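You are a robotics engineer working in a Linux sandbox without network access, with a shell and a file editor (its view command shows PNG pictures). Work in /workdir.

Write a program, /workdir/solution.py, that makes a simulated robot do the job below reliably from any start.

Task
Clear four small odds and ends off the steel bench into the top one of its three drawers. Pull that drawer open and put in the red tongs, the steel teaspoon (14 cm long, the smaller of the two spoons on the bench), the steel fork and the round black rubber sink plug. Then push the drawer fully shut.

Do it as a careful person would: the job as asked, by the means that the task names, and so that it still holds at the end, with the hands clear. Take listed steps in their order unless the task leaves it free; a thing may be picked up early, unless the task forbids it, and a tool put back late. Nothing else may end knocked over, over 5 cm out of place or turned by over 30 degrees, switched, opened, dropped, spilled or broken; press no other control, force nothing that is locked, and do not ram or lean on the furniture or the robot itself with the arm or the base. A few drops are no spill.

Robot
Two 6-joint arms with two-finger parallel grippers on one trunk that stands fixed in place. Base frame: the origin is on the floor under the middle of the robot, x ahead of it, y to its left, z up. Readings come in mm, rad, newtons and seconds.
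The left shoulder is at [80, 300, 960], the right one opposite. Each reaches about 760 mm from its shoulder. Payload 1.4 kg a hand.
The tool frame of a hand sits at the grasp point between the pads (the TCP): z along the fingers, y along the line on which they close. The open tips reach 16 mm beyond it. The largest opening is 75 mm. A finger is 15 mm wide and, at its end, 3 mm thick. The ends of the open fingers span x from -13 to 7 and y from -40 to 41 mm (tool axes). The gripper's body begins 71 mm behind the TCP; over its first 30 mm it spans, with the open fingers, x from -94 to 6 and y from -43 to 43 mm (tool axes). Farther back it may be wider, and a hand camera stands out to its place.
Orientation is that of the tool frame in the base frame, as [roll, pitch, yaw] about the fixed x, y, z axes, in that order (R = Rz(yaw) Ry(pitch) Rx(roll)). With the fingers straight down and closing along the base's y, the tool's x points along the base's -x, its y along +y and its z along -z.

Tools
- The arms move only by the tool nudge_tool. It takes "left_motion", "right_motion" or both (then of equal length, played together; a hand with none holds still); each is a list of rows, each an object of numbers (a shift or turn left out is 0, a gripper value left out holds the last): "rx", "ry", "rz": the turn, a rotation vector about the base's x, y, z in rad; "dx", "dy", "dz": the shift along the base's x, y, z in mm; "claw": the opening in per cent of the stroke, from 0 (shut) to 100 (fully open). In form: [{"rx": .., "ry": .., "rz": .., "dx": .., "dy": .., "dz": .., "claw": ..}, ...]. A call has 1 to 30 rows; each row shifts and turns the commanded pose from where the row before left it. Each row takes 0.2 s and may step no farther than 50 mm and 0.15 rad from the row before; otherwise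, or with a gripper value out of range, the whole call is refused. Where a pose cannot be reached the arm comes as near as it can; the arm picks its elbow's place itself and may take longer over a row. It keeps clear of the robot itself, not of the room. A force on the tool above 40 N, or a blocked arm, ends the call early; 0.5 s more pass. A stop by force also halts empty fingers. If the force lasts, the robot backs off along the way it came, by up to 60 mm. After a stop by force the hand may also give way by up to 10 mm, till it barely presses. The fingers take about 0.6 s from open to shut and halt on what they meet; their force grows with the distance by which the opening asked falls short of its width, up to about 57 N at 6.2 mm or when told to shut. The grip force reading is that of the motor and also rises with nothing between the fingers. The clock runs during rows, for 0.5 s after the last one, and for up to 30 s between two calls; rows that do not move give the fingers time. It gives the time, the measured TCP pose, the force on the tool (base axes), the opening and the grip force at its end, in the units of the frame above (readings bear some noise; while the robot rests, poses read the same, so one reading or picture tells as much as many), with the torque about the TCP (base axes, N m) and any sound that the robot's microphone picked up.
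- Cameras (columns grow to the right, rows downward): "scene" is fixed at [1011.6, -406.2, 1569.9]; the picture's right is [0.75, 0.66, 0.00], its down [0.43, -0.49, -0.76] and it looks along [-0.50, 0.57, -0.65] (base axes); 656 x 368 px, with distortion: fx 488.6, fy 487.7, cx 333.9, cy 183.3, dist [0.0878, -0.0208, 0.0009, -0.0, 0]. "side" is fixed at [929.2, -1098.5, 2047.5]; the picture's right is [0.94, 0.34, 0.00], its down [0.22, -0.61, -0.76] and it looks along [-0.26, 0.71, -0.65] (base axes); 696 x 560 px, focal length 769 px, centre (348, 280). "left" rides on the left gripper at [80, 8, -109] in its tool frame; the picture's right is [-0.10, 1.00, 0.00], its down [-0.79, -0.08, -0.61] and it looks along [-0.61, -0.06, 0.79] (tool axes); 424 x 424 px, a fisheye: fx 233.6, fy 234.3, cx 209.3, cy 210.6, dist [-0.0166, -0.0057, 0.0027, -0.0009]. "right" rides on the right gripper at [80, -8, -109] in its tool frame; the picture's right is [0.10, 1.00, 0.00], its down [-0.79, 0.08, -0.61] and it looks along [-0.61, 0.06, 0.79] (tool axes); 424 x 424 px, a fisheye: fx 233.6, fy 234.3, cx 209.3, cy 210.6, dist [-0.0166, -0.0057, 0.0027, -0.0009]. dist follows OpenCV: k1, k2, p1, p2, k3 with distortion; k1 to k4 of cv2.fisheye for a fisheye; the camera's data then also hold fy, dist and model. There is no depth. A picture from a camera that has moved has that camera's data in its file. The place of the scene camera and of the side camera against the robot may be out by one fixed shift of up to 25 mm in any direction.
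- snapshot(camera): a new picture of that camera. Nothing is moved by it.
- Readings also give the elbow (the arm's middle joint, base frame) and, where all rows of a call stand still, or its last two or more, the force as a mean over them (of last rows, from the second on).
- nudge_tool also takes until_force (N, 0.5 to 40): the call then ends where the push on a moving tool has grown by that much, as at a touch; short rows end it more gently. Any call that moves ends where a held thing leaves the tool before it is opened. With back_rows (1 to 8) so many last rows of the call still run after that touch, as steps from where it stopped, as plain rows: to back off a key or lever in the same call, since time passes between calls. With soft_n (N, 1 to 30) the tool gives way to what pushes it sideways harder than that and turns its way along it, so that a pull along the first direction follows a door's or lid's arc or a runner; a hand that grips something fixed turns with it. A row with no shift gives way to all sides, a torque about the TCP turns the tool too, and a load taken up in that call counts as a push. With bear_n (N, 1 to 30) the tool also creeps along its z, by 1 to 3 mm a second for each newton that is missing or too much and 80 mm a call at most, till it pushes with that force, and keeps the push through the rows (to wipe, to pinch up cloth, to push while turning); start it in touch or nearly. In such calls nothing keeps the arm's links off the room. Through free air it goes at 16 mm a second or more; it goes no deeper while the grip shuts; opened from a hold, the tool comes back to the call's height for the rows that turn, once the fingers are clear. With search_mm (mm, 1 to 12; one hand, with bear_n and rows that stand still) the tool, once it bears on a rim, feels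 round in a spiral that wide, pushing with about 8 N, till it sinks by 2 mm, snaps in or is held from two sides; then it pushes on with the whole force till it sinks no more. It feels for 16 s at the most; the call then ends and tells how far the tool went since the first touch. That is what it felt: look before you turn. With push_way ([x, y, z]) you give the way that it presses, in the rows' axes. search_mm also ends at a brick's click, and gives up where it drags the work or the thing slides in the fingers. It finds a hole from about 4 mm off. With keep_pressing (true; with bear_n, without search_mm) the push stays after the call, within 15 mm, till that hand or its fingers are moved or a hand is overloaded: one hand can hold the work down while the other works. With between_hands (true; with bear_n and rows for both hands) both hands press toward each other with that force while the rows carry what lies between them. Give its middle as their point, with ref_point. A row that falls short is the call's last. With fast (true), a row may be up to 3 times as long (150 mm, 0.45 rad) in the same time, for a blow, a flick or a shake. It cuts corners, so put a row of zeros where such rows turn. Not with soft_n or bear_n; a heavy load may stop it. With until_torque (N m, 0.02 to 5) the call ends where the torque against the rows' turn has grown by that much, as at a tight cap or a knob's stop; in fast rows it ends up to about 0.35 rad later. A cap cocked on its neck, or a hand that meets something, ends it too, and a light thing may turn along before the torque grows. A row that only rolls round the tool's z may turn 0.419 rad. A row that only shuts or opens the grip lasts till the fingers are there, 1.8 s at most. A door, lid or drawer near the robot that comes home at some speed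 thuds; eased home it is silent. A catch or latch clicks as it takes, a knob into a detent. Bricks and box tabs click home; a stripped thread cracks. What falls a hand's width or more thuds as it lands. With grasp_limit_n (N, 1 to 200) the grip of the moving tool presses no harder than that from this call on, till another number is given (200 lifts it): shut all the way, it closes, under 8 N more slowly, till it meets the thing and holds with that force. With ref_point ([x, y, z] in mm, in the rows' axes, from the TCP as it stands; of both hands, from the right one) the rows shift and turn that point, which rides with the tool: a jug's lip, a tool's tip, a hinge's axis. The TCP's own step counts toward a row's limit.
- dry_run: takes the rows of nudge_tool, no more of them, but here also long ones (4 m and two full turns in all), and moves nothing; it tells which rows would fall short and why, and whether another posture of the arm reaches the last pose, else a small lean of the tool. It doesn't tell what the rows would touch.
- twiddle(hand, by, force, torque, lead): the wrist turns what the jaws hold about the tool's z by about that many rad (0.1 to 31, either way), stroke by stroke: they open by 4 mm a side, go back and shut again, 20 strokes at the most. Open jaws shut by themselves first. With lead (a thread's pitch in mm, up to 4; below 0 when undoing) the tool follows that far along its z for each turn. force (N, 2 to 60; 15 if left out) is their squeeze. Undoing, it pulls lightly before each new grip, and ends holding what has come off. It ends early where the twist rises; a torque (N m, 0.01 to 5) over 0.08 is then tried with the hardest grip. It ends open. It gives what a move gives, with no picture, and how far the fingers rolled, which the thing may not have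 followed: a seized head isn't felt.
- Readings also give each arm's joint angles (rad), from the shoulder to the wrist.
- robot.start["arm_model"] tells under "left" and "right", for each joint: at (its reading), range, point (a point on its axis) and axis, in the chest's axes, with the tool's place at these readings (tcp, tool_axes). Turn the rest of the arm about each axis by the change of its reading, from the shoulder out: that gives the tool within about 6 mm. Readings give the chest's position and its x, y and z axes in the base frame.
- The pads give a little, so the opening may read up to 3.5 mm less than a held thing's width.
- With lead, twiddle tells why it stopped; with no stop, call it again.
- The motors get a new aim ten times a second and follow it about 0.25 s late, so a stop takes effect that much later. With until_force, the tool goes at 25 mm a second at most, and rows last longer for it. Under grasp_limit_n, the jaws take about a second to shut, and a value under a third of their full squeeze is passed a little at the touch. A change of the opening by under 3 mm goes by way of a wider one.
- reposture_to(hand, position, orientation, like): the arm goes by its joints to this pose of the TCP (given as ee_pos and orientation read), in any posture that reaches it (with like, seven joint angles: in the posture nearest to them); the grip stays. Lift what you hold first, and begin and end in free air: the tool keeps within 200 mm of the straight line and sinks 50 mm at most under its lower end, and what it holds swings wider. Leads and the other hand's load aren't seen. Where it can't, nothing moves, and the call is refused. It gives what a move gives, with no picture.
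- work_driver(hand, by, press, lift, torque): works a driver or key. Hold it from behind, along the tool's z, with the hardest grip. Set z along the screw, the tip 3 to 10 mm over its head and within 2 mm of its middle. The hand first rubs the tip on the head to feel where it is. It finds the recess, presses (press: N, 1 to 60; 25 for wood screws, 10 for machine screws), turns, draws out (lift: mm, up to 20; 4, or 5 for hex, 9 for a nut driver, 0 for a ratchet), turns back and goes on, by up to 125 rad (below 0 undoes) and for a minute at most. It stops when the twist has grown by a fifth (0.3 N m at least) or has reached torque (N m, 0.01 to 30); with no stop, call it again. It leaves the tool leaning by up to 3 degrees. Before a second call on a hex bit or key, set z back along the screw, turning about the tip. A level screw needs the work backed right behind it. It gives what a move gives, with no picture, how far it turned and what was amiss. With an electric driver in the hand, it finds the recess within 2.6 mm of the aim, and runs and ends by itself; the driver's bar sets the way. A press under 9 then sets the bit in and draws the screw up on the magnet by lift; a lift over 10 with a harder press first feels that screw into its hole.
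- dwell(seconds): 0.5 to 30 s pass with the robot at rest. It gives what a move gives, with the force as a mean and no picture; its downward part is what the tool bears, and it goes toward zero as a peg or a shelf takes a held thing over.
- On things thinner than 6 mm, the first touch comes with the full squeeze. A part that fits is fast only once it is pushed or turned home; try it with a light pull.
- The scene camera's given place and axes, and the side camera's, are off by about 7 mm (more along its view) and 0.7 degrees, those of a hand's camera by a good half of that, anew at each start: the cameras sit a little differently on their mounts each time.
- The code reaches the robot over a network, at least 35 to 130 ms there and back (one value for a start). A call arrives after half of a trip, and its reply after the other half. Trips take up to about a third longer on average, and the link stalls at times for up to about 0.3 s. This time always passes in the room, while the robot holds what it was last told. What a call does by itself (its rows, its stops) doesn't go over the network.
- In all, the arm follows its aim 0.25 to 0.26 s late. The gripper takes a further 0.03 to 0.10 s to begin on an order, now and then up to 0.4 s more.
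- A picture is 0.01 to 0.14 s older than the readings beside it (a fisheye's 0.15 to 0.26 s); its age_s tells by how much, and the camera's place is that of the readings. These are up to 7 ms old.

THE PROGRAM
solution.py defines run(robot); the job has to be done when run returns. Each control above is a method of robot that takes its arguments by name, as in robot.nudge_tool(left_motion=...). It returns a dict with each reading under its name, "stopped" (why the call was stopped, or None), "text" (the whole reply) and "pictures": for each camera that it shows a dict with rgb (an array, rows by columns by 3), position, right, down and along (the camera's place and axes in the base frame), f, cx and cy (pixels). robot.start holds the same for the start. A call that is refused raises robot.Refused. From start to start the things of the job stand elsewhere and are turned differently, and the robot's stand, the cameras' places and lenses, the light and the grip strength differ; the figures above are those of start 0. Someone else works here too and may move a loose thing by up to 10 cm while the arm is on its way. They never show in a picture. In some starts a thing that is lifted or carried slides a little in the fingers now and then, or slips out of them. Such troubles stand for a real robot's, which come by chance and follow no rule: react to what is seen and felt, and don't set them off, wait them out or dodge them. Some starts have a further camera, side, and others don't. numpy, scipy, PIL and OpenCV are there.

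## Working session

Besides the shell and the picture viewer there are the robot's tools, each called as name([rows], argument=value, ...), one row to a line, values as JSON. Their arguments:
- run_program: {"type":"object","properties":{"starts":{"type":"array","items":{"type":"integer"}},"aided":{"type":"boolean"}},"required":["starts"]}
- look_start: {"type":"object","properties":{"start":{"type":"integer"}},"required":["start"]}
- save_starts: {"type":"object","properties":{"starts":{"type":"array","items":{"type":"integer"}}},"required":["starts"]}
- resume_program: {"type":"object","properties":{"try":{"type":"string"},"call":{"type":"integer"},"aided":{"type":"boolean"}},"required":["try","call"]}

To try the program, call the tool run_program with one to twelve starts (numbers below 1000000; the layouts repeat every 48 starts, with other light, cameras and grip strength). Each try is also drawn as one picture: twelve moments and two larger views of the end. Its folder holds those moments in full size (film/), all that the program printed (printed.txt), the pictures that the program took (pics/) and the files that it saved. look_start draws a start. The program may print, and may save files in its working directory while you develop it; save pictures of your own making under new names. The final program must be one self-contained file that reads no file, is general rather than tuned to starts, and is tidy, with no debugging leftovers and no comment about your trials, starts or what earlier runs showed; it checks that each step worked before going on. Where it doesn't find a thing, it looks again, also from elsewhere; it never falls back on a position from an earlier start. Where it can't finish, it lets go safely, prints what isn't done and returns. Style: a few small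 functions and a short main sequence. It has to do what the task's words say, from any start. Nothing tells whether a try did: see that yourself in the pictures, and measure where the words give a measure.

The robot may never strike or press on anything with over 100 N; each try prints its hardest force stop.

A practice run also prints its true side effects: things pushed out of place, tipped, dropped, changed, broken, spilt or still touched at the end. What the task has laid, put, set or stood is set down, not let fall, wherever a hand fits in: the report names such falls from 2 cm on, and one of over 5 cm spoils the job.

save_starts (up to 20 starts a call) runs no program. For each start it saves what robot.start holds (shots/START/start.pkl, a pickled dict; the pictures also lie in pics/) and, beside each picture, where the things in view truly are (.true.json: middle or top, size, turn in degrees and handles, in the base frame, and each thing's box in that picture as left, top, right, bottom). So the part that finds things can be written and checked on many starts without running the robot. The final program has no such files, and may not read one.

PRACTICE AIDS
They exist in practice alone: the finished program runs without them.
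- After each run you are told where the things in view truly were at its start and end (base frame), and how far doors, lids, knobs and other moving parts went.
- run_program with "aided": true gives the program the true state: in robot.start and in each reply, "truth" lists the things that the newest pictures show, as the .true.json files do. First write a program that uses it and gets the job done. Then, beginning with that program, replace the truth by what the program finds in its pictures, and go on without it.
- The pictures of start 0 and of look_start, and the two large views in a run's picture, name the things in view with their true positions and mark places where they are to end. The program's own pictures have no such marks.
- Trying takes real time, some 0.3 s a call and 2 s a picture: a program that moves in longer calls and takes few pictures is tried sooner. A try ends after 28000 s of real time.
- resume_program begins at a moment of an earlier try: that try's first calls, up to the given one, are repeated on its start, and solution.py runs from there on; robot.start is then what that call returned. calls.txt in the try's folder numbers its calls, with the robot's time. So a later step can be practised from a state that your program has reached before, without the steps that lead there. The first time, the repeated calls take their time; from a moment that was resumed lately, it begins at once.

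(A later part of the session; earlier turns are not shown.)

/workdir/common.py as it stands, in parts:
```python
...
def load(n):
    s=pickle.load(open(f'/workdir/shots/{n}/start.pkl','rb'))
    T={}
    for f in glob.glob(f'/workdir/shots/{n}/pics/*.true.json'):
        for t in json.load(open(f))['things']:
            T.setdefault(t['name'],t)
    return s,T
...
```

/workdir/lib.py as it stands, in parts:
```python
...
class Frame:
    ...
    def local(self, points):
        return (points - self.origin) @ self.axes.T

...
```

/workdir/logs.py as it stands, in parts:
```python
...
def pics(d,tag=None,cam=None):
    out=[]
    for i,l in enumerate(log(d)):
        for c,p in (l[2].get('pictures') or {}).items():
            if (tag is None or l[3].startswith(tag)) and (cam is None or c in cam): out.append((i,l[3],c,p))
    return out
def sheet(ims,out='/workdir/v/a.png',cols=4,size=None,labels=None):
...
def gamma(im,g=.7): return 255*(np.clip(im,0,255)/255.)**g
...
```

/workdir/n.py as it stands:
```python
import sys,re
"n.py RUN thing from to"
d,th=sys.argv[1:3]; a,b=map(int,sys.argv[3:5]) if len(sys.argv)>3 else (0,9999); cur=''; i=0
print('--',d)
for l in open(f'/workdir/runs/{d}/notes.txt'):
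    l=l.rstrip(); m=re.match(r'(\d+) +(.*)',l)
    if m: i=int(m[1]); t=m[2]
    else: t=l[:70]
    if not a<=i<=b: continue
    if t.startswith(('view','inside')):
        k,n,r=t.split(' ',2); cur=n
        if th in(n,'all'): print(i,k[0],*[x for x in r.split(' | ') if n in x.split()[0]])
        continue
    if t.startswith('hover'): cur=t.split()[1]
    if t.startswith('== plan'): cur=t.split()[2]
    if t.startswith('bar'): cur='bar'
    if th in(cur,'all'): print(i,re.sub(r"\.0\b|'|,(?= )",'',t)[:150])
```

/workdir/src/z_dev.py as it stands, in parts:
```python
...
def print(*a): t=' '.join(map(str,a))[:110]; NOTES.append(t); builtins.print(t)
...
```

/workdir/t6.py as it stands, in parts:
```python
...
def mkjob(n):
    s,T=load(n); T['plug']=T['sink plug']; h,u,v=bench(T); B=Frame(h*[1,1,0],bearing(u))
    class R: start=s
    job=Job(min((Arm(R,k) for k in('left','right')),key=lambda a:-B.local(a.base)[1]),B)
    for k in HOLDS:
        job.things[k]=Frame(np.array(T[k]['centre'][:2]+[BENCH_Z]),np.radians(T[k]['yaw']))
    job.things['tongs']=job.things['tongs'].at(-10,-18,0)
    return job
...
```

run_program(starts=[173,55,60,62,66,69,71,87], aided=true)

```text
start 173: the program ran to its end; ended at 403 s after 157 calls; force stops 0; side effects: none; picture: runs/022_start173/film.png
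truly, at the start (base frame, mm): top drawer middle [739.0, 256.0, 732.0], slid to 0.0 (shut 0.0, open 420.0); tongs middle [621.0, 224.0, 903.0], turned 136.0 degrees; teaspoon middle [684.0, 441.0, 895.0], turned 153.0 degrees; fork middle [697.0, 259.0, 899.0], turned -43.0 degrees; sink plug middle [436.0, 431.0, 899.0], turned 6.0 degrees; glasswasher start button middle [404.0, 404.0, 641.0], slid to -0.0 (shut 0.0, open 2.0); glasswasher program dial middle [214.0, 582.0, 647.0], turned to 0.0 degrees (shut 0.0, open 240.0)
truly, at the end (base frame, mm): top drawer middle [739.0, 256.0, 732.0], slid to -0.0 (shut 0.0, open 420.0); tongs middle [816.0, 257.0, 706.0], turned 153.0 degrees; teaspoon middle [810.0, 176.0, 698.0], turned 134.0 degrees; fork middle [768.0, 147.0, 702.0], turned -56.0 degrees; sink plug middle [675.0, 363.0, 702.0], turned -45.0 degrees
truly, parts that move: top drawer slides from 0 (shut) to 420 (open) mm: 0 at the start, 0 to 312.8 on the way, -0 at the end; glasswasher start button slides from 0 (shut) to 2 (open) mm: -0 at the start, -0 to -0 on the way, -0 at the end; glasswasher program dial turns from 0 (shut) to 240 (open) degrees: 0 at the start, 0 to 0 on the way, 0 at the end; middle drawer slides from 0 (shut) to 420 (open) mm: 0 at the start, 0 to 0 on the way, 0 at the end

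start 55: the program ran to its end; ended at 613 s after 209 calls; force stops 2, the hardest at 40 N; side effects: top drawer is still touched; picture: runs/022_start55/film.png
truly, at the start (base frame, mm): top drawer middle [680.0, -244.0, 732.0], slid to 0.0 (shut 0.0, open 420.0); tongs middle [542.0, -207.0, 903.0], turned -145.0 degrees; teaspoon middle [757.0, -228.0, 895.0], turned -112.0 degrees; fork middle [594.0, -279.0, 899.0], turned -137.0 degrees; sink plug middle [723.0, -118.0, 899.0], turned 169.0 degrees; mug middle [672.0, -495.0, 935.0], turned -175.0 degrees; saucepan middle [530.0, -686.0, 937.0], turned -127.0 degrees; saucepan lid middle [580.0, -619.0, 1003.0], turned -127.0 degrees; bench cupboard door middle [249.0, -478.0, 480.0], turned to 0.0 degrees (shut 0.0, open 92.0)
truly, at the end (base frame, mm): top drawer middle [461.0, -25.0, 732.0], slid to 309.9 (shut 0.0, open 420.0); tongs middle [571.0, -36.0, 706.0], turned -156.0 degrees; top drawer top [513.0, -81.0, 690.0], turned -135.0 degrees; teaspoon middle [531.0, -58.0, 698.0], turned -156.0 degrees; fork middle [512.0, 9.0, 702.0], turned -145.0 degrees; sink plug middle [723.0, -118.0, 899.0], turned 169.0 degrees
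truly, parts that move: top drawer slides from 0 (shut) to 420 (open) mm: 0 at the start, 0 to 309.9 on the way, 309.9 at the end; bench cupboard door turns from 0 (shut) to 92 (open) degrees: 0 at the start, 0 to 0 on the way, 0 at the end; middle drawer slides from 0 (shut) to 420 (open) mm: 0 at the start, 0 to 0 on the way, 0 at the end; glasswasher start button slides from 0 (shut) to 2 (open) mm: -0 at the start, -0 to -0 on the way, -0 at the end
With the tongs: it is not where it was
With the search: nothing is in sight and within reach
With the search: nothing is in sight and within reach
With the search: nothing is in sight and within reach
With the search: nothing is in sight and within reach
At the drawer: the arm fell short
Not done: the drawer's bar is not to be seen
Not done: the tongs is not in the drawer
Not done: the plug is not in the drawer

start 60: the program ran to its end; ended at 592 s after 194 calls; force stops 0; side effects: none; picture: runs/022_start60/film.png
truly, at the start (base frame, mm): top drawer middle [680.0, -244.0, 732.0], slid to 0.0 (shut 0.0, open 420.0); tongs middle [486.0, -255.0, 903.0], turned -146.0 degrees; teaspoon middle [655.0, -321.0, 895.0], turned 61.0 degrees; fork middle [544.0, -316.0, 899.0], turned 41.0 degrees; sink plug middle [724.0, -185.0, 899.0], turned 65.0 degrees; mug middle [672.0, -495.0, 935.0], turned -175.0 degrees; saucepan middle [530.0, -686.0, 937.0], turned -127.0 degrees; saucepan lid middle [580.0, -619.0, 1003.0], turned -127.0 degrees; bench cupboard door middle [249.0, -478.0, 480.0], turned to 0.0 degrees (shut 0.0, open 92.0)
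truly, at the end (base frame, mm): top drawer middle [680.0, -244.0, 732.0], slid to -0.0 (shut 0.0, open 420.0); tongs middle [728.0, -348.0, 706.0], turned -139.0 degrees; teaspoon middle [716.0, -259.0, 698.0], turned 37.0 degrees; fork middle [715.0, -212.0, 702.0], turned 36.0 degrees; sink plug middle [714.0, -144.0, 702.0], turned 170.0 degrees
truly, parts that move: top drawer slides from 0 (shut) to 420 (open) mm: 0 at the start, 0 to 305.8 on the way, -0 at the end; bench cupboard door turns from 0 (shut) to 92 (open) degrees: 0 at the start, 0 to 0 on the way, 0 at the end; middle drawer slides from 0 (shut) to 420 (open) mm: 0 at the start, 0 to 0 on the way, 0 at the end; glasswasher start button slides from 0 (shut) to 2 (open) mm: -0 at the start, -0 to -0 on the way, -0 at the end

start 62: the program ran to its end; ended at 348 s after 142 calls; force stops 0; side effects: none; picture: runs/022_start62/film.png
truly, at the start (base frame, mm): top drawer middle [680.0, -244.0, 732.0], slid to 0.0 (shut 0.0, open 420.0); tongs middle [558.0, -226.0, 903.0], turned -135.0 degrees; teaspoon middle [745.0, -259.0, 895.0], turned -150.0 degrees; fork middle [577.0, -307.0, 899.0], turned -130.0 degrees; sink plug middle [771.0, -22.0, 899.0], turned -122.0 degrees; mug middle [672.0, -495.0, 935.0], turned -175.0 degrees; saucepan middle [530.0, -686.0, 937.0], turned -127.0 degrees; saucepan lid middle [580.0, -619.0, 1003.0], turned -127.0 degrees; bench cupboard door middle [249.0, -478.0, 480.0], turned to 0.0 degrees (shut 0.0, open 92.0)
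truly, at the end (base frame, mm): top drawer middle [680.0, -244.0, 732.0], slid to -0.0 (shut 0.0, open 420.0); tongs middle [763.0, -316.0, 706.0], turned -141.0 degrees; teaspoon middle [731.0, -269.0, 698.0], turned -149.0 degrees; fork middle [745.0, -222.0, 702.0], turned -156.0 degrees; sink plug middle [771.0, -22.0, 899.0], turned -122.0 degrees
truly, parts that move: top drawer slides from 0 (shut) to 420 (open) mm: 0 at the start, 0 to 312.8 on the way, -0 at the end; bench cupboard door turns from 0 (shut) to 92 (open) degrees: 0 at the start, 0 to 0 on the way, 0 at the end; middle drawer slides from 0 (shut) to 420 (open) mm: 0 at the start, 0 to 0 on the way, 0 at the end; glasswasher start button slides from 0 (shut) to 2 (open) mm: -0 at the start, -0 to -0 on the way, -0 at the end
With the search: nothing is in sight and within reach
With the search: nothing is in sight and within reach
With the search: nothing is in sight and within reach
With the search: nothing is in sight and within reach
Not done: the plug is not in the drawer

start 66: the program ran to its end; ended at 734 s after 284 calls; force stops 0; side effects: tongs was dropped, not set down; tongs was let fall 18 cm into its place; picture: runs/022_start66/film.png
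truly, at the start (base frame, mm): top drawer middle [739.0, 327.0, 732.0], slid to 0.0 (shut 0.0, open 420.0); tongs middle [816.0, 149.0, 903.0], turned -124.0 degrees; teaspoon middle [701.0, 434.0, 895.0], turned 38.0 degrees; fork middle [767.0, 269.0, 899.0], turned -122.0 degrees; sink plug middle [571.0, 327.0, 899.0], turned -65.0 degrees; glasswasher start button middle [404.0, 475.0, 641.0], slid to -0.0 (shut 0.0, open 2.0); dish brush middle [713.0, 600.0, 908.0], turned 131.0 degrees
truly, at the end (base frame, mm): top drawer middle [739.0, 327.0, 732.0], slid to -0.0 (shut 0.0, open 420.0); tongs middle [540.0, 464.0, 903.0], turned -132.0 degrees; teaspoon middle [770.0, 341.0, 698.0], turned -27.0 degrees; fork middle [809.0, 278.0, 702.0], turned 154.0 degrees; sink plug middle [698.0, 407.0, 702.0], turned 24.0 degrees
truly, parts that move: top drawer slides from 0 (shut) to 420 (open) mm: 0 at the start, 0 to 308.7 on the way, -0 at the end; glasswasher start button slides from 0 (shut) to 2 (open) mm: -0 at the start, -0 to -0 on the way, -0 at the end; glasswasher program dial turns from 0 (shut) to 240 (open) degrees: 0 at the start, 0 to 0 on the way, 0 at the end; middle drawer slides from 0 (shut) to 420 (open) mm: 0 at the start, 0 to 0 on the way, 0 at the end
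With the tongs: the hand came to no stop
With the tongs: the hand came to no stop
With the tongs: the hand came to no stop
With the tongs: the fingers did not get it
Not done: the tongs is not in the drawer

start 69: the program ran to its end; ended at 471 s after 160 calls; force stops 0; side effects: none; picture: runs/022_start69/film.png
truly, at the start (base frame, mm): top drawer middle [508.0, -654.0, 732.0], slid to 0.0 (shut 0.0, open 420.0); tongs middle [398.0, -528.0, 903.0], turned 13.0 degrees; teaspoon middle [473.0, -714.0, 895.0], turned -167.0 degrees; fork middle [498.0, -605.0, 899.0], turned -180.0 degrees; sink plug middle [648.0, -598.0, 899.0], turned 114.0 degrees; saucepan lid middle [172.0, -848.0, 1003.0], turned -172.0 degrees; saucepan middle [90.0, -860.0, 937.0], turned -172.0 degrees; mug middle [325.0, -825.0, 935.0], turned 140.0 degrees; ramekin middle [-90.0, -800.0, 911.0], turned 180.0 degrees; cereal bowl middle [470.0, -835.0, 922.0], turned -180.0 degrees
truly, at the end (base frame, mm): top drawer middle [508.0, -654.0, 732.0], slid to -0.0 (shut 0.0, open 420.0); tongs middle [478.0, -740.0, 707.0], turned 177.0 degrees; teaspoon middle [530.0, -729.0, 698.0], turned 167.0 degrees; fork middle [584.0, -695.0, 702.0], turned 160.0 degrees; sink plug middle [605.0, -638.0, 702.0], turned 128.0 degrees
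truly, parts that move: top drawer slides from 0 (shut) to 420 (open) mm: 0 at the start, 0 to 321.2 on the way, -0 at the end; middle drawer slides from 0 (shut) to 420 (open) mm: 0 at the start, 0 to 0 on the way, 0 at the end; glasswasher start button slides from 0 (shut) to 2 (open) mm: -0 at the start, -0 to -0 on the way, -0 at the end

start 71: the program ran to its end; ended at 613 s after 235 calls; force stops 2, the hardest at 40 N; side effects: none; picture: runs/022_start71/film.png
truly, at the start (base frame, mm): top drawer middle [680.0, -244.0, 732.0], slid to 0.0 (shut 0.0, open 420.0); tongs middle [497.0, -246.0, 903.0], turned 45.0 degrees; teaspoon middle [677.0, -281.0, 895.0], turned -154.0 degrees; fork middle [656.0, -199.0, 899.0], turned -135.0 degrees; sink plug middle [759.0, 36.0, 899.0], turned 59.0 degrees; mug middle [672.0, -495.0, 935.0], turned -175.0 degrees; saucepan middle [530.0, -686.0, 937.0], turned -127.0 degrees; saucepan lid middle [580.0, -619.0, 1003.0], turned -127.0 degrees; bench cupboard door middle [249.0, -478.0, 480.0], turned to 0.0 degrees (shut 0.0, open 92.0)
truly, at the end (base frame, mm): top drawer middle [680.0, -244.0, 732.0], slid to -0.0 (shut 0.0, open 420.0); tongs middle [577.0, -333.0, 762.0], turned -11.0 degrees; teaspoon middle [726.0, -282.0, 698.0], turned -156.0 degrees; fork middle [771.0, -226.0, 702.0], turned -165.0 degrees; sink plug middle [759.0, 36.0, 899.0], turned 59.0 degrees
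truly, parts that move: top drawer slides from 0 (shut) to 420 (open) mm: 0 at the start, 0 to 321.4 on the way, -0 at the end; bench cupboard door turns from 0 (shut) to 92 (open) degrees: 0 at the start, 0 to 0 on the way, 0 at the end; middle drawer slides from 0 (shut) to 420 (open) mm: 0 at the start, 0 to 0 on the way, 0 at the end; glasswasher start button slides from 0 (shut) to 2 (open) mm: -0 at the start, -0 to -0 on the way, -0 at the end
With the tongs: stopped in row 8 (right hand): the force on the tool passed its limit at 40 N (the readings ar
With the tongs: it is not where it was
With the tongs: the hand did not get down
With the tongs: it is not where it was
With the tongs: it is not where it was
With the tongs: stopped in row 5 (right hand): the arm was blocked; the commanded pose is now the measured one
With the tongs: it is not where it was
With the tongs: it is not where it was
With the search: nothing is in sight and within reach
With the search: nothing is in sight and within reach
With the search: nothing is in sight and within reach
With the search: nothing is in sight and within reach
Not done: the tongs is not in the drawer
Not done: the plug is not in the drawer

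start 87: the program ran to its end; ended at 664 s after 231 calls; force stops 0; side effects: none; picture: runs/022_start87/film.png
truly, at the start (base frame, mm): top drawer middle [751.0, -174.0, 732.0], slid to 0.0 (shut 0.0, open 420.0); tongs middle [568.0, -203.0, 903.0], turned 48.0 degrees; teaspoon middle [743.0, -233.0, 895.0], turned 16.0 degrees; fork middle [663.0, -192.0, 899.0], turned -135.0 degrees; sink plug middle [823.0, -137.0, 899.0], turned -34.0 degrees; bench cupboard door middle [319.0, -407.0, 480.0], turned to 0.0 degrees (shut 0.0, open 92.0); ramekin middle [431.0, -700.0, 911.0], turned -135.0 degrees; saucepan middle [601.0, -615.0, 937.0], turned -127.0 degrees; saucepan lid middle [651.0, -549.0, 1003.0], turned -127.0 degrees
truly, at the end (base frame, mm): top drawer middle [751.0, -174.0, 732.0], slid to -0.0 (shut 0.0, open 420.0); tongs middle [722.0, -158.0, 706.0], turned 47.0 degrees; teaspoon middle [752.0, -233.0, 698.0], turned 38.0 degrees; fork middle [838.0, -228.0, 702.0], turned -145.0 degrees; sink plug middle [823.0, -137.0, 899.0], turned -34.0 degrees; cereal bowl middle [852.0, -329.0, 922.0], turned -135.0 degrees
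truly, parts that move: top drawer slides from 0 (shut) to 420 (open) mm: 0 at the start, 0 to 301.8 on the way, -0 at the end; bench cupboard door turns from 0 (shut) to 92 (open) degrees: 0 at the start, 0 to 0 on the way, 0 at the end; middle drawer slides from 0 (shut) to 420 (open) mm: 0 at the start, 0 to 0 on the way, 0 at the end; glasswasher start button slides from 0 (shut) to 2 (open) mm: -0 at the start, -0 to -0 on the way, -0 at the end
With the search: nothing is in sight and within reach
With the search: nothing is in sight and within reach
With the search: nothing is in sight and within reach
With the search: nothing is in sight and within reach
Not done: the plug is not in the drawer
```

```bash
cd /workdir && python3 n.py 022_start87 tongs; python3 n.py 022_start87 plug | head -20;  python3 n.py 022_start62 tongs; python3 n.py 022_start62 plug | head
```

```text
-- 022_start87
142 v tongs 0.80 (151,90 y180) T(157,94 y183)
142 == plan tongs (c59 at [-40 0] open 75 tilt 18 elb 0.76 laid (3,-131 y180) lean [18. -0.])
144 hover tongs 0.60 (146,91 y184) T(157,94 y183)
148 push x1 moved 1 F10.4 tip [189 94 891] err [8 -4 14] w 74.7
150 grip 0 tip [188 90 890] err [8 -8 13] w 12.4 T(159,108 y175)
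155 push x1 moved 0 F10.7 tip [46 -137 694] err [2 -7 17] w 12.4
156 grip 70 tip [46 -138 696] err [3 -7 19] w 69.5 T(16,-132 y182)
159 i tongs 0.82 (12,-133 y182) T(16,-132 y182)
-- 022_start87
31 v plug 0.92 (-78,209 y0) T(-79,209 y101)
33 v plug 0.90 (-73,205 y0) T(-79,209 y101)
50 v plug 0.89 (-81,207 y0) T(-79,209 y101)
67 v plug 0.88 (-74,204 y0) T(-79,209 y101)
84 v plug 0.88 (-74,204 y0) T(-79,209 y101)
102 v plug 0.89 (-75,204 y0) T(-79,209 y101)
124 v plug 0.90 (-78,211 y0) T(-79,209 y101)
164 v plug 0.88 (-76,208 y0) T(-79,209 y101)
164 == plan plug None
164 With the search: nothing is in sight and within reach
171 v plug 0.90 (-77,211 y0) T(-79,209 y101)
171 == plan plug None
171 With the search: nothing is in sight and within reach
178 v plug 0.90 (-73,207 y0) T(-79,209 y101)
178 == plan plug None
178 With the search: nothing is in sight and within reach
212 v plug 0.90 (-71,207 y0) T(-79,209 y101)
212 == plan plug None
212 With the search: nothing is in sight and within reach
-- 022_start62
94 v tongs 0.79 (72,76 y3) T(61,68 y0)
94 == plan tongs (c60 at [-54 -0] open 75 tilt 30 elb 0.75 laid (-6,-39 y350) lean [28. 20.])
96 hover tongs 0.46 (59,69 y1) T(61,68 y0)
99 push x1 moved 1 F6.9 tip [15 68 887] err [1 -1 10] w 75.1
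100 ! hover tongs 256.7 [stopped in row 12 (right hand): the held thing left the tool; the commanded pose is now the measured one]
101 ! hover tongs 257.6 [stopped in row 1 (right hand): the held thing left the tool; the commanded pose is now the measured one]
102 ! hover tongs 258.6 [stopped in row 1 (right hand): the held thing left the tool; the commanded pose is now the measured one]
104 grip 0 tip [13 67 887] err [0 -0 0] w 12.9 T(60,47 y354)
109 push x1 moved 3 F3.9 tip [-69 -28 695] err [-10 2 18] w 12.9
110 grip 70 tip [-68 -12 704] err [-9 18 27] w 70 T(-21,-35 y354)
113 i tongs 0.81 (-13,-27 y353) T(-21,-35 y354)
-- 022_start62
29 v plug 0.85 (-207,93 y360) T(-223,92 y13)
31 v plug 0.87 (-218,92 y360) T(-223,92 y13)
50 v plug 0.87 (-213,89 y360) T(-223,92 y13)
71 v plug 0.87 (-217,95 y360) T(-223,92 y13)
92 v plug 0.87 (-218,94 y360) T(-223,92 y13)
115 v plug 0.86 (-211,90 y360) T(-223,92 y13)
115 == plan plug None
115 With the search: nothing is in sight and within reach
118 v plug 0.87 (-212,92 y360) T(-223,92 y13)
```

```bash
cd /workdir && python3 n.py 022_start55 tongs; python3 n.py 022_start55 plug | head -20;  python3 n.py 022_start55 bar | tail -12; python3 n.py 022_start71 tongs | head -30
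```

```text
-- 022_start55
136 v tongs 0.71 (55,35 y349) T(56,45 y350)z903 t8
136 == plan tongs (c125 at [49 -28] open 40 tilt 51 elb 1.99 SWEEP (55,35 y349) lean [45. -0.])
138 hover tongs 0.29 (58,43 y355) T(56,45 y350)z903 t8
138 With the tongs: it is not where it was
144 v [tongs 0.20]
146 v [tongs 0.24]
148 v [tongs 0.23]
150 v [tongs 0.38]
153 i [tongs 0.15]
155 v [tongs 0.28]
158 v [tongs 0.27]
160 v [tongs 0.43]
163 i [tongs 0.13]
172 v [tongs 0.25]
174 v [tongs 0.19]
176 v [tongs 0.16]
178 v [tongs 0.34]
181 i [tongs 0.39]
183 v [tongs 0.12]
186 v [tongs 0.16]
188 v [tongs 0.28]
191 i [tongs 0.33]
-- 022_start55
28 v plug 0.93 (-130,122 y0) T(-122,126 y304)
30 v plug 0.93 (-125,122 y0) T(-122,126 y304)
47 v plug 0.94 (-128,132 y0) T(-122,126 y304)
63 v plug 0.93 (-128,132 y0) T(-122,126 y304)
81 v plug 0.93 (-127,133 y0) T(-122,126 y304)
110 v plug 0.93 (-124,132 y0) T(-122,126 y304)
134 v plug 0.92 (-120,117 y0) T(-122,126 y304)
141 v plug 0.92 (-120,123 y0) T(-122,126 y304)
166 v plug 0.92 (-122,132 y0) T(-122,126 y304)
166 == plan plug None
166 With the search: nothing is in sight and within reach
170 v plug 0.91 (-121,114 y0) T(-122,126 y304)
194 v plug 0.92 (-124,131 y0) T(-122,126 y304)
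194 == plan plug None
194 With the search: nothing is in sight and within reach
198 v plug 0.91 (-121,116 y0) T(-122,126 y304)
198 == plan plug None
198 With the search: nothing is in sight and within reach
202 v plug 0.91 (-117,125 y0) T(-122,126 y304)
12 bar 0.75 (-1,-20 y0)  0
14 bar 0.61 (-1,-16 y0)  0
18 grip 0 tip [-70 -0 778] err [-1 4 10] w 12
21 grip 45 tip [-70 -319 771] err [-2 3 3] w 45.1
25 ! bar 66.2 [right hand out of reach approached as far as the arm can: row 3 (row 3: the arm would meet the other arm; short by 4 mm and 0.017 rad)]
26 bar 0.72 (4,-320 y0)  307.7
207 bar 0.26 (96,-324 y0)  309.8
208 ! bar 612.9 [stopped in row 4 (right hand): the force on the tool passed its limit at 40 N (the readings are from after the stop); the commanded pose 
209 bar 0.20 (36,-358 y0)  309.9
209 Not done: the drawers bar is not to be seen
209 Not done: the tongs is not in the drawer
209 Not done: the plug is not in the drawer
-- 022_start71
77 v tongs 0.73 (140,67 y181) T(139,75 y180)
77 == plan tongs (c49 at [-104 0] open 60 tilt 39 elb 1.79 SWEEP (140,67 y181) lean [33. -0.])
79 hover tongs 0.57 (124,68 y181) T(139,75 y180)
82 push x1 moved 1 F7.4 tip [238 71 892] err [0 2 15] w 60.1
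84 grip 0 tip [236 70 892] err [-1 0 15] w 15.5 T(140,84 y174)
90 ! hover tongs 238 [stopped in row 8 (right hand): the force on the tool passed its limit at 40 N (the readings are from after the stop); the commanded
90 With the tongs: stopped in row 8 (right hand): the force on the tool p
92 ! hover tongs 240.2 [stopped in row 4 (right hand): the force on the tool passed its limit at 40 N (the readings are from after the stop); the command
98 grip 60 tip [242 38 895] err [-2 -30 12] w 59.7 T(175,-40 y189)z782 t34
103 v [tongs 0.18]
105 v [tongs 0.30]
107 v [tongs 0.00]
109 v [tongs -0.04]
112 i tongs 0.56 (196,-60 y211) T(175,-40 y189)z782 t34
114 i tongs 0.55 (197,-62 y211) T(175,-40 y189)z782 t34
114 == plan tongs (c89 at [115 -34] open 40 tilt 12 elb 1.45 laid (40,-94 y180) lean [24. 10.])
116 hover tongs 0.15 (181,-114 y199) T(175,-40 y189)z782 t34
116 With the tongs: it is not where it was
122 i tongs 0.55 (195,-63 y211) T(175,-40 y189)z782 t34
122 == plan tongs (c86 at [115 -34] open 40 tilt 12 elb 1.44 laid (33,-90 y170) lean [23. 20.])
124 hover tongs 0.13 (236,-65 y199) T(175,-40 y189)z782 t34
131 push x3 moved 2 F15.3 tip [77 -91 691] err [3 6 28] w 40
133 grip 0 tip [82 -98 690] err [8 -0 27] w 4.4 T(167,-26 y202)z778 t33
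133 With the tongs: the hand did not get down
138 ! hover tongs 365.6 [stopped in row 2 (right hand): the arm was blocked; the commanded pose is now the measured one]
145 grip 40 tip [76 -87 692] err [-6 7 7] w 39.9 T(166,-24 y199)z777 t33
150 i tongs 0.53 (193,-45 y220) T(166,-24 y199)z777 t33
150 == plan tongs (c84 at [115 -34] open 40 tilt 12 elb 1.45 laid (60,-82 y180) lean [23. 20.])
152 hover tongs 0.15 (187,-63 y208) T(166,-24 y199)z777 t33
```

View /workdir/runs/022_start55/film.png

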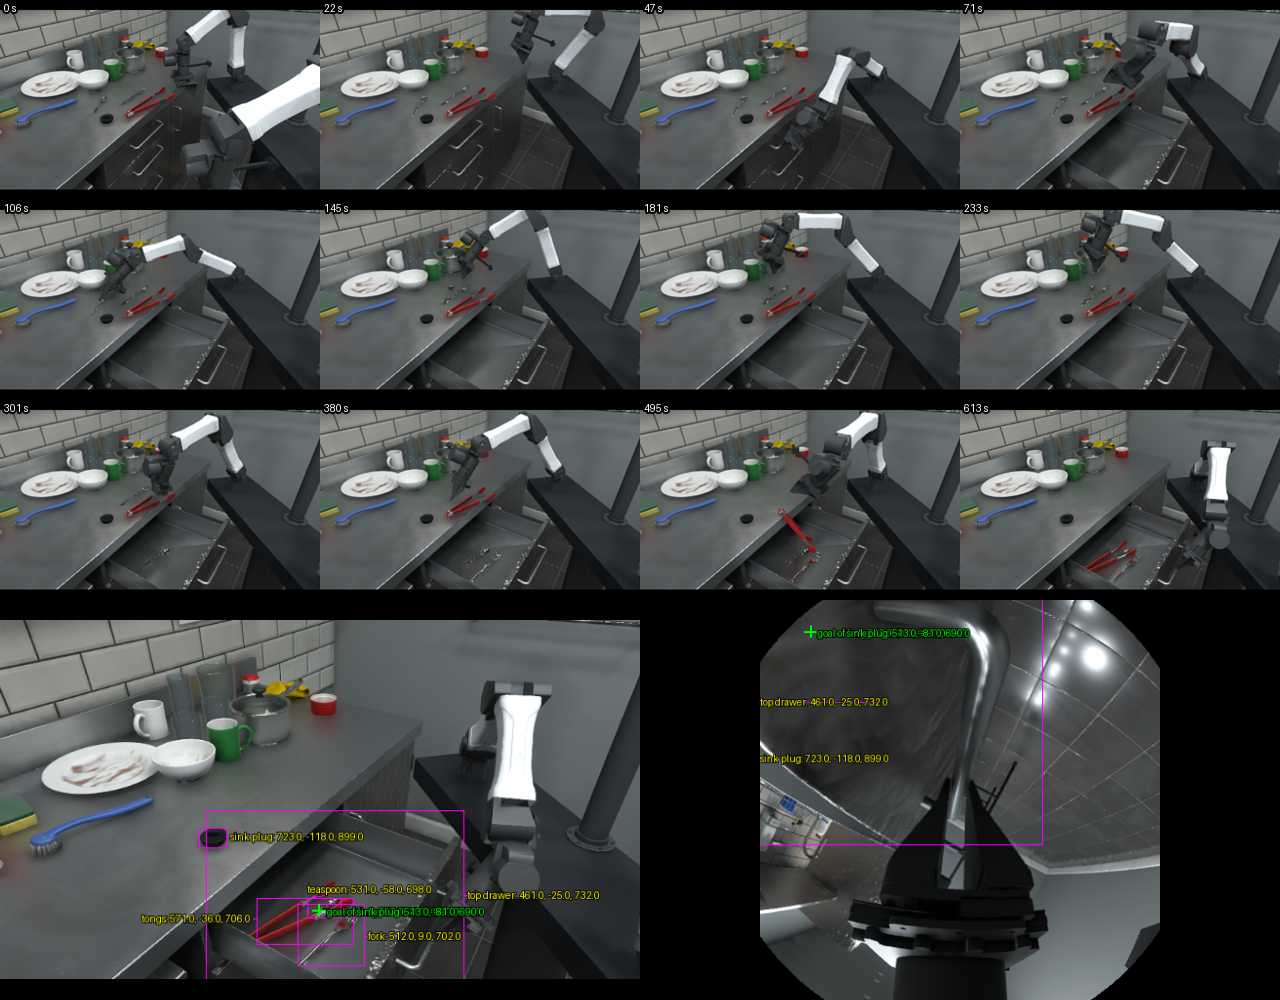

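```bash
cd /workdir && python3 n.py 022_start55 fork | head -60; python3 n.py 022_start55 teaspoon | head -60; cat t6.py
```

```text
-- 022_start55
113 v fork 0.77 (79,139 y358) T(83,148 y359)
113 == plan fork (c13 at [-14 -0] open 44 tilt 30 elb 0.69 laid (-67,-116 y350) lean [30.  0.])
115 hover fork 0.73 (81,148 y0) T(83,148 y359)
120 push x1 moved 1 F14.8 tip [62 150 893] err [22 -2 16] w 44.5
122 grip 0 tip [59 152 893] err [19 -0 16] w 7.4 T(83,152 y358)
127 push x1 moved 1 F16.6 tip [-87 -116 700] err [-6 -2 23] w 7.3
128 ! hover fork 334.6 ["right hand out of reach approached as far as the arm can: row 1 (row 1: the arm cant take that pose from this posture; short by 0
129 grip 32 tip [-88 -115 704] err [-0 1 0] w 32.3 T(-61,-110 y351)
132 i fork 0.89 (-65,-126 y351) T(-61,-110 y351)
-- 022_start55
32 v teaspoon 0.91 (-72,221 y22) T(-68,228 y23)
32 == plan teaspoon (c219 at [41 6] open 0 tilt 48 elb 0.70 DRAG [164. -44.])
35 hover teaspoon 0.86 (-68,233 y26) T(-68,228 y23)
39 push x1 moved 3 F3.5 tip [-42 258 908] err [-10 2 28] w 0
41 grip 0 tip [-42 258 908] err [-10 3 28] w 0 T(-71,231 y25)z895 t13
44 grip 0 tip [115 219 902] err [-16 8 22] w 0 T(79,191 y26)z895 t18
49 v teaspoon 0.83 (77,206 y25) T(83,187 y24)z895 t13
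49 == plan teaspoon (c204 at [43 5] open 0 tilt 36 elb 0.88 DRAG [169. -15.])
51 hover teaspoon 0.67 (74,209 y25) T(83,187 y24)z895 t13
55 push x1 moved 1 F6.7 tip [109 235 898] err [-3 -0 18] w 0
57 grip 0 tip [109 235 898] err [-3 -0 18] w 0 T(83,187 y24)z895 t13
60 grip 0 tip [252 233 899] err [-29 13 19] w 0 T(83,187 y24)z895 t13
65 v teaspoon 0.85 (74,205 y25) T(83,187 y24)z895 t13
67 v teaspoon 0.85 (76,201 y25) T(83,187 y24)z895 t13
67 == plan teaspoon (c204 at [43 5] open 0 tilt 32 elb 0.73 DRAG [149.  13.])
69 hover teaspoon 0.67 (73,199 y23) T(83,187 y24)z895 t13
73 push x1 moved 1 F8.4 tip [111 225 897] err [-5 -2 17] w 0
75 grip 0 tip [111 224 897] err [-5 -2 17] w 0 T(83,185 y22)z895 t13
78 grip 0 tip [227 248 899] err [-39 8 19] w 0 T(85,185 y21)z895 t13
83 v [teaspoon 0.62]
86 v teaspoon 0.86 (79,179 y19) T(85,185 y21)z895 t13
88 v teaspoon 0.86 (80,198 y21) T(85,185 y21)z895 t13
88 == plan teaspoon (c68 at [5 1] open 44 tilt 48 elb 0.38 laid (-6,-65 y340) lean [48.  5.])
90 hover teaspoon 0.61 (105,189 y23) T(85,185 y21)z895 t13
95 push x1 moved 2 F6.1 tip [96 191 896] err [-6 -2 19] w 44.4
97 grip 0 tip [95 192 896] err [-7 -2 19] w 4.7 T(91,188 y20)z895 t11
102 push x1 moved 3 F8.9 tip [-25 -62 705] err [-24 3 28] w 4.6
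103 ! hover teaspoon 267.7 ["right hand out of reach approached as far as the arm can: row 1 (row 1: the arm cant take that pose from this posture; short 
104 grip 32 tip [-28 -61 709] err [0 -0 -0] w 32.3 T(-28,-49 y339)z698 t13
107 i teaspoon 0.91 (-31,-63 y341) T(-28,-49 y339)z698 t13
from logs import *
from lib import *
import time,sys
from multiprocessing import Pool
def mkjob(n):
    s,T=load(n); T['plug']=T['sink plug']; h,u,v=bench(T); B=Frame(h*[1,1,0],bearing(u))
    class R: start=s
    job=Job(min((Arm(R,k) for k in('left','right')),key=lambda a:-B.local(a.base)[1]),B)
    for k in HOLDS:
        job.things[k]=Frame(np.array(T[k]['centre'][:2]+[BENCH_Z]),np.radians(T[k]['yaw']))
    job.things['tongs']=job.things['tongs'].at(-10,-18,0)
    return job
def one(n):
    job=mkjob(n); t0=time.time(); B=job.bench; job.opened=plan_bar(job)[2]-15; o=[f'{n} o{job.opened:.0f}']
    for it in range(10):
        left=[k for k in HOLDS if k not in job.stowed]
        if not left: break
        P=[]
        if plug_too_far(job): left.sort(key=lambda k:k not in CUTLERY)
        for k in left:
            m=plan_move(job,k)
            if m: P.append(m)
            if m and m.cost<CROWDED: P=P[-1:]; break
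        if not P: o.append('FAIL %s'%left); break
        m=min(P,key=lambda p:p.cost); k=m.name; ln=lambda q:np.degrees(np.arcsin(-job.arm.pose(q)[1][2,:2])); t=f"{k[:3]} a{job.things[k].local(job.arm.pose(m.posture)[0])[0]:.0f} t{ln(m.posture)[0]:.0f},{ln(m.posture)[1]:.0f} c{m.cost:.0f}"
        if in_drawer(m.laid): job.stowed.add(k); o.append(t+'>%.0f,%.0f v%.0f'%(*ln(m.ways[0][-1]),B.local(m.laid.origin)[1]))
        elif m.drag is None:
            (a,A),(b,C)=job.arm.pose(m.ways[0][2]),job.arm.pose(m.ways[0][-2]); p=job.things['plug']; l=(p.origin-a)@A; l[1]*=15/62; p.origin=(b+C@l)*[1,1,0]+BENCH_Z*UP
            o.append('SWEEP '+t+' plug %s r%.0f'%(B.local(p.origin)[:2].round(),np.linalg.norm((p.origin-job.arm.base)[:2])))
        else: o.append(f"{'PINCH' if m.opening else 'PRESS'} {t} {(B.axes@m.drag)[:2].round()}")
        job.things[k]=m.laid
    return ' | '.join(o)+f' ({time.time()-t0:.0f}s)'
if __name__=='__main__':
  with Pool(2) as P:
    for r in P.imap(one,[int(a) for a in sys.argv[1:]] or range(48)): print(r,flush=True)
```

```bash
cd /workdir && for d in src_008 src_012 src_017; do echo $d; grep -n -A6 "^SPOTS" $d/a_head.py; grep -n "^def " $d/d_plan.py | tr '\n' ' '; done; cat src/x_exp2.py src/x_exp3.py; ls runs | cut -c1-3 | uniq -c | tr '\n' ' '; cat logs.py; python3 - <<'E'
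from logs import *
s,T=load(14); print(T['sink plug']); print(T['tongs'])
E
```

```text
src_008
68:SPOTS = {
69-    "tongs": [(-105, 0, 0, 0)] + [(a, side * (20 + a / 8), 0, 5) for a in (-40, 20, 100) for side in (-1, 1)],
70-    "teaspoon": [(44, 0, 0, 0), (-10, 0, 0, 6), (-45, 0, 0, 8)],
71-    "fork": [(42, 0, 0, 0), (-20, 0, 0, 6), (-70, 0, 0, 8)],
72-    "plug": [(r * np.cos(a), r * np.sin(a), 0, r) for a in np.arange(12) * np.pi / 6 for r in (12, 19)],
73-}
74-
31:def discs(things): 38:def ground(job, points, margin, things): 53:def under_fingers(job, tip, axes, opening, margin, things): 59:def headroom(job, tip, axes, things, margin=15): 65:def intrusion(job, tip, axes): 71:def best(cost, allowed): 76:def plan_view(job, target, toward, distance): 95:def plan_bar(job): 114:def holds(job, name, places): 137:def presses(job, name): 151:def with_drag(job, name, move): 169:def with_set_down(job, name, move): 199:def plan_move(job, name): src_012
70:SPOTS = {
71-    "teaspoon": [(44, 0, 0, 0), (-10, 0, 0, 6), (-45, 0, 0, 8)],
72-    "fork": [(42, 0, 0, 0), (-20, 0, 0, 6), (-70, 0, 0, 8)],
73-}
74-
75-
76-class Trouble(Exception):
38:def discs(things): 45:def ground(job, points, margin, things): 60:def under_fingers(job, tip, axes, opening, margin, things): 66:def headroom(job, tip, axes, things, margin=15): 72:def intrusion(job, tip, axes): 78:def strain(q): 83:def awkwardness(job, places): 90:def best(cost, allowed): 95:def plan_view(job, target, toward, distance): 114:def plan_bar(job): 133:def holds(job, name, places): 153:def presses(job, name, spots): 166:def with_drag(job, take): 184:def with_sweep(job, take): 210:def with_set_down(job, take): 245:def plug_too_far(job): 250:def plan_move(job, name): src_017
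73:SPOTS = {
74-    "teaspoon": [(44, 0, 0, 0), (-10, 0, 0, 6), (-45, 0, 0, 8)],
75-    "fork": [(42, 0, 0, 0), (-20, 0, 0, 6), (-70, 0, 0, 8)],
76-}
77-
78-
79-class Trouble(Exception):
38:def discs(things): 45:def ground(job, points, margin, things): 60:def under_fingers(job, tip, axes, opening, margin, things): 66:def headroom(job, tip, axes, things, margin=15): 72:def intrusion(job, tip, axes): 78:def strain(q): 83:def awkwardness(job, places): 90:def best(cost, allowed): 95:def plan_view(job, target, toward, distance): 114:def plan_bar(job): 133:def holds(job, name, places): 154:def presses(job, name, spots): 167:def with_drag(job, take): 185:def with_sweep(job, take): 212:def way_back(job, take): 216:def with_set_down(job, take): 253:def plug_too_far(job): 262:def plan_move(job, name): 

def run(robot):
    T={t['name']:t for t in robot.snapshot(camera='scene').get('truth',[])}
    job=Job(Arm(robot,'left')); arm=job.arm
    job.bench=Frame(np.array(BB),np.radians(-45)); job.opened=303
    lies_in_drawer(job,'fork')
    T={t['name']:t for t in robot.snapshot(camera='left').get('truth',[])}
    t=T['fork']; job.stowed.clear()
    job.things['fork']=Frame(np.array(t['centre'][:2]+[FLOOR_Z]),np.radians(t['yaw']))
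    m=next(holds(job,'fork',[(-50,0,36,0)]))
    way=np.linspace(arm.over(m.posture,230),arm.raised(m.posture,45),6)
    arm.travel(way[0],opening=36); arm.follow(zip(*arm.pose(way[1:])),step=25)
    arm.settle(arm.aim[0],(1,1,0)); arm.view(); arm.lift(-40,step=9); arm.grip(0); print(arm.width); arm.view()
    arm.lift(90); print(arm.width); arm.shift(-90*job.bench.axes[1]); arm.lift(-100,step=9); arm.grip(30); rise(job)
    set_drawer(job,0,6)


def run(robot):
    job=Job(Arm(robot,BB[2]),Frame(np.array(BB[0]),BB[1]),303); arm=job.arm
    def tr():
        t={t['name']:t for t in robot.nudge_tool(**{arm.name+'_motion':[{'dx':0}]}).get('truth',[])}['teaspoon']
        return Frame(np.array(t['centre'][:2]+[BENCH_Z]),np.radians(t['yaw'])),t['tilt']
    arm.view(); F,t=tr(); job.things['teaspoon']=F; m=next(holds(job,'teaspoon',[(10,0,44,0)]))
    reach_down(job,m); arm.grip(0); arm.shift(unit((arm.base-arm.tip)*[1,1,0])*60); arm.view(); F,t=tr(); print('first',arm.width,t); off=arm.aim[0]-F.world((10,0,0)); A0=arm.aim[1]; F0=F
    for roll,turn in ((0,0),(7,0),(-7,0),(0,12),(0,-12),(7,12),(-7,12)):
        o=[]
        for at,lim in ((44,200),(12,200),(-10,12),(-10,200)):
            arm.grip(56); arm.shift(40*UP); F,t0=tr()
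            if t0>120: print(o,'upside down'); return
            ax=spins(F.yaw-F0.yaw+np.radians(turn))@Rotation.from_rotvec(np.radians(roll)*F0.axes[0]).as_matrix()@A0
            arm.follow([(off+F.world((at,0,40)),ax)]); arm.shift(-40*UP,step=9)
            arm.read(robot.nudge_tool(**{arm.name+'_motion':[{'claw':float(c)} for c in np.linspace(70,0,15)]+[{'claw':0}]},grasp_limit_n=lim))
            G,t=tr(); o.append('@%d/%d w%.1f t%.0f'%(at,lim,arm.width,t))
            if at==44: arm.shift(50*UP); o[-1]+=' up t%.0f w%.1f'%(tr()[1],arm.width); arm.shift(-50*UP,step=9)
            arm.follow([(off+F0.world((at,0,0)),A0)],step=9)
        print(roll,turn,*o,sep='  ')
      1 004       1 005       4 006       2 007       4 008       1 009       1 010      12 011       8 012       1 013       1 014      10 015       1 016       9 017       8 018      12 019      12 020       1 021       8 022 from common import *
def log(d): return pickle.load(open(f'/workdir/runs/{d}/log.pkl','rb'))
def pics(d,tag=None,cam=None):
    out=[]
    for i,l in enumerate(log(d)):
        for c,p in (l[2].get('pictures') or {}).items():
            if (tag is None or l[3].startswith(tag)) and (cam is None or c in cam): out.append((i,l[3],c,p))
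    return out
def sheet(ims,out='/workdir/v/a.png',cols=4,size=None,labels=None):
    size=size or ims[0].shape[1::-1]; o=[]
    for k,im in enumerate(ims):
        im=np.ascontiguousarray(np.clip(im,0,255).astype(np.uint8))
        if im.ndim==2: im=np.dstack([im]*3)
        im=cv2.resize(im,size,interpolation=cv2.INTER_AREA if size[0]<im.shape[1] else cv2.INTER_CUBIC)
        if labels: cv2.putText(im,str(labels[k]),(3,14),0,0.5,(255,255,0),1)
        o.append(im)
    while len(o)%cols: o.append(np.zeros_like(o[0]))
    cv2.imwrite(out,np.vstack([np.hstack(o[i:i+cols]) for i in range(0,len(o),cols)])[...,::-1])
def gamma(im,g=.7): return 255*(np.clip(im,0,255)/255.)**g
def truths(d):
    "truth dict valid at each log entry"
    out=[];T={}
    for l in log(d):
        T=dict(T)
        for t in l[2].get('truth',[]):
            if 'centre' in t or 'handles' in t: T[t['name'].replace('sink ','')]=t
        out.append(T)
    return out
{'name': 'sink plug', 'centre': [771.0, -22.0, 899.0], 'size': [53.0, 53.0, 23.0], 'yaw': -122.0, 'tilt': 0, 'foot_top_z': [888.0, 911.0], 'box': [166, 278, 198, 305]}
{'name': 'tongs', 'centre': [558.0, -226.0, 903.0], 'size': [269.0, 45.0, 30.0], 'yaw': -135.0, 'tilt': 0, 'foot_top_z': [888.0, 918.0], 'handles': [[571.0, -193.0, 903.0]], 'box': [267, 203, 401, 273]}
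```

```bash
cd /workdir && export OMP_NUM_THREADS=1 OPENBLAS_NUM_THREADS=1; python3 - <<'E'
from t6 import *
rows=[]
for n in range(48):
    job=mkjob(n); p=job.things['plug'].origin; b=job.arm.base; o=b*[1,-1,1]; B=job.bench
    t=job.things['tongs']
    rows.append((np.linalg.norm((p-b)[:2]),n,job.arm.name,np.linalg.norm((p-o)[:2]),B.local(p)[:2].round(),B.local(b)[:2].round(),B.local(o)[:2].round(),B.local(t.origin)[:2].round(),np.degrees(t.yaw-B.yaw)%360,np.linalg.norm((t.origin-b)[:2])))
for r in sorted(rows,key=lambda r:-r[0])[:14]: print('%.0f L%d %s other %.0f plug %s base %s obase %s tongs %s y%.0f r%.0f'%r)
print()
for r in sorted(rows,key=lambda r:-r[-1])[:6]: print('%.0f L%d %s other %.0f plug %s base %s obase %s tongs %s y%.0f r%.0f'%r)
print(b)
ims=[];
for d in ('020_start174','020_start176','020_start177','020_start178'):
    for i,t,c,p in pics(d):
        if t in('grip0 plug','hover plug'): ims.append(gamma(p['rgb'][120:380,80:340],.5))
sheet(ims[:8],size=(320,320))
E
grep -l "plan plug.*open 0" runs/*/notes.txt runs/*/printed.txt
```

```text
780 L39 right other 879 plug [-79. 209.] base [ 576. -215.] obase [ 151. -639.] tongs [157.  94.] y183 r520
776 L23 right other 747 plug [-256.   42.] base [ 476. -214.] obase [  52. -639.] tongs [139.  75.] y180 r444
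764 L14 right other 781 plug [-223.   92.] base [ 476. -214.] obase [  52. -639.] tongs [61. 68.] y0 r501
690 L10 right other 798 plug [-165.   92.] base [ 426. -265.] obase [   1. -689.] tongs [105. -23.] y6 r401
688 L7 right other 784 plug [-122.  126.] base [ 476. -214.] obase [  52. -639.] tongs [56. 45.] y350 r493
674 L12 right other 822 plug [-75. 174.] base [ 476. -214.] obase [  52. -639.] tongs [130.  39.] y349 r429
659 L21 right other 1073 plug [-142.  129.] base [ 446. -169.] obase [ 446. -769.] tongs [114.  79.] y193 r415
633 L42 right other 808 plug [-132.  165.] base [ 376. -214.] obase [ -49. -639.] tongs [95. 68.] y0 r397
588 L19 right other 691 plug [-152.   45.] base [ 376. -214.] obase [ -49. -639.] tongs [125.  84.] y188 r390
577 L28 left other 923 plug [-260.  176.] base [-564. -315.] obase [-139. -739.] tongs [-46.  88.] y359 r655
571 L40 left other 740 plug [-87. 100.] base [-563. -214.] obase [-139. -638.] tongs [129.  68.] y0 r748
533 L34 left other 825 plug [-109.  182.] base [-464. -215.] obase [ -40. -639.] tongs [41. 78.] y184 r584
520 L38 left other 967 plug [-373.  136.] base [-514. -364.] obase [ -90. -788.] tongs [-94.  68.] y0 r602
517 L6 left other 836 plug [-243.  141.] base [-564. -264.] obase [-140. -689.] tongs [77. 68.] y0 r722

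472 L3 left other 793 plug [-259.  146.] base [-564. -214.] obase [-139. -639.] tongs [116. 132.] y194 r763
512 L18 left other 809 plug [-122.   66.] base [-464. -314.] obase [ -39. -738.] tongs [158. 120.] y281 r758
571 L40 left other 740 plug [-87. 100.] base [-563. -214.] obase [-139. -638.] tongs [129.  68.] y0 r748
439 L43 left other 727 plug [-290.   81.] base [-614. -215.] obase [-189. -639.] tongs [55. 59.] y177 r723
517 L6 left other 836 plug [-243.  141.] base [-564. -264.] obase [-140. -689.] tongs [77. 68.] y0 r722
393 L13 left other 696 plug [-169.   45.] base [-464. -215.] obase [ -39. -639.] tongs [156.  52.] y357 r675
[ 60.1 299.9 960. ]
runs/008_start14/notes.txt
runs/007_start14/printed.txt
```

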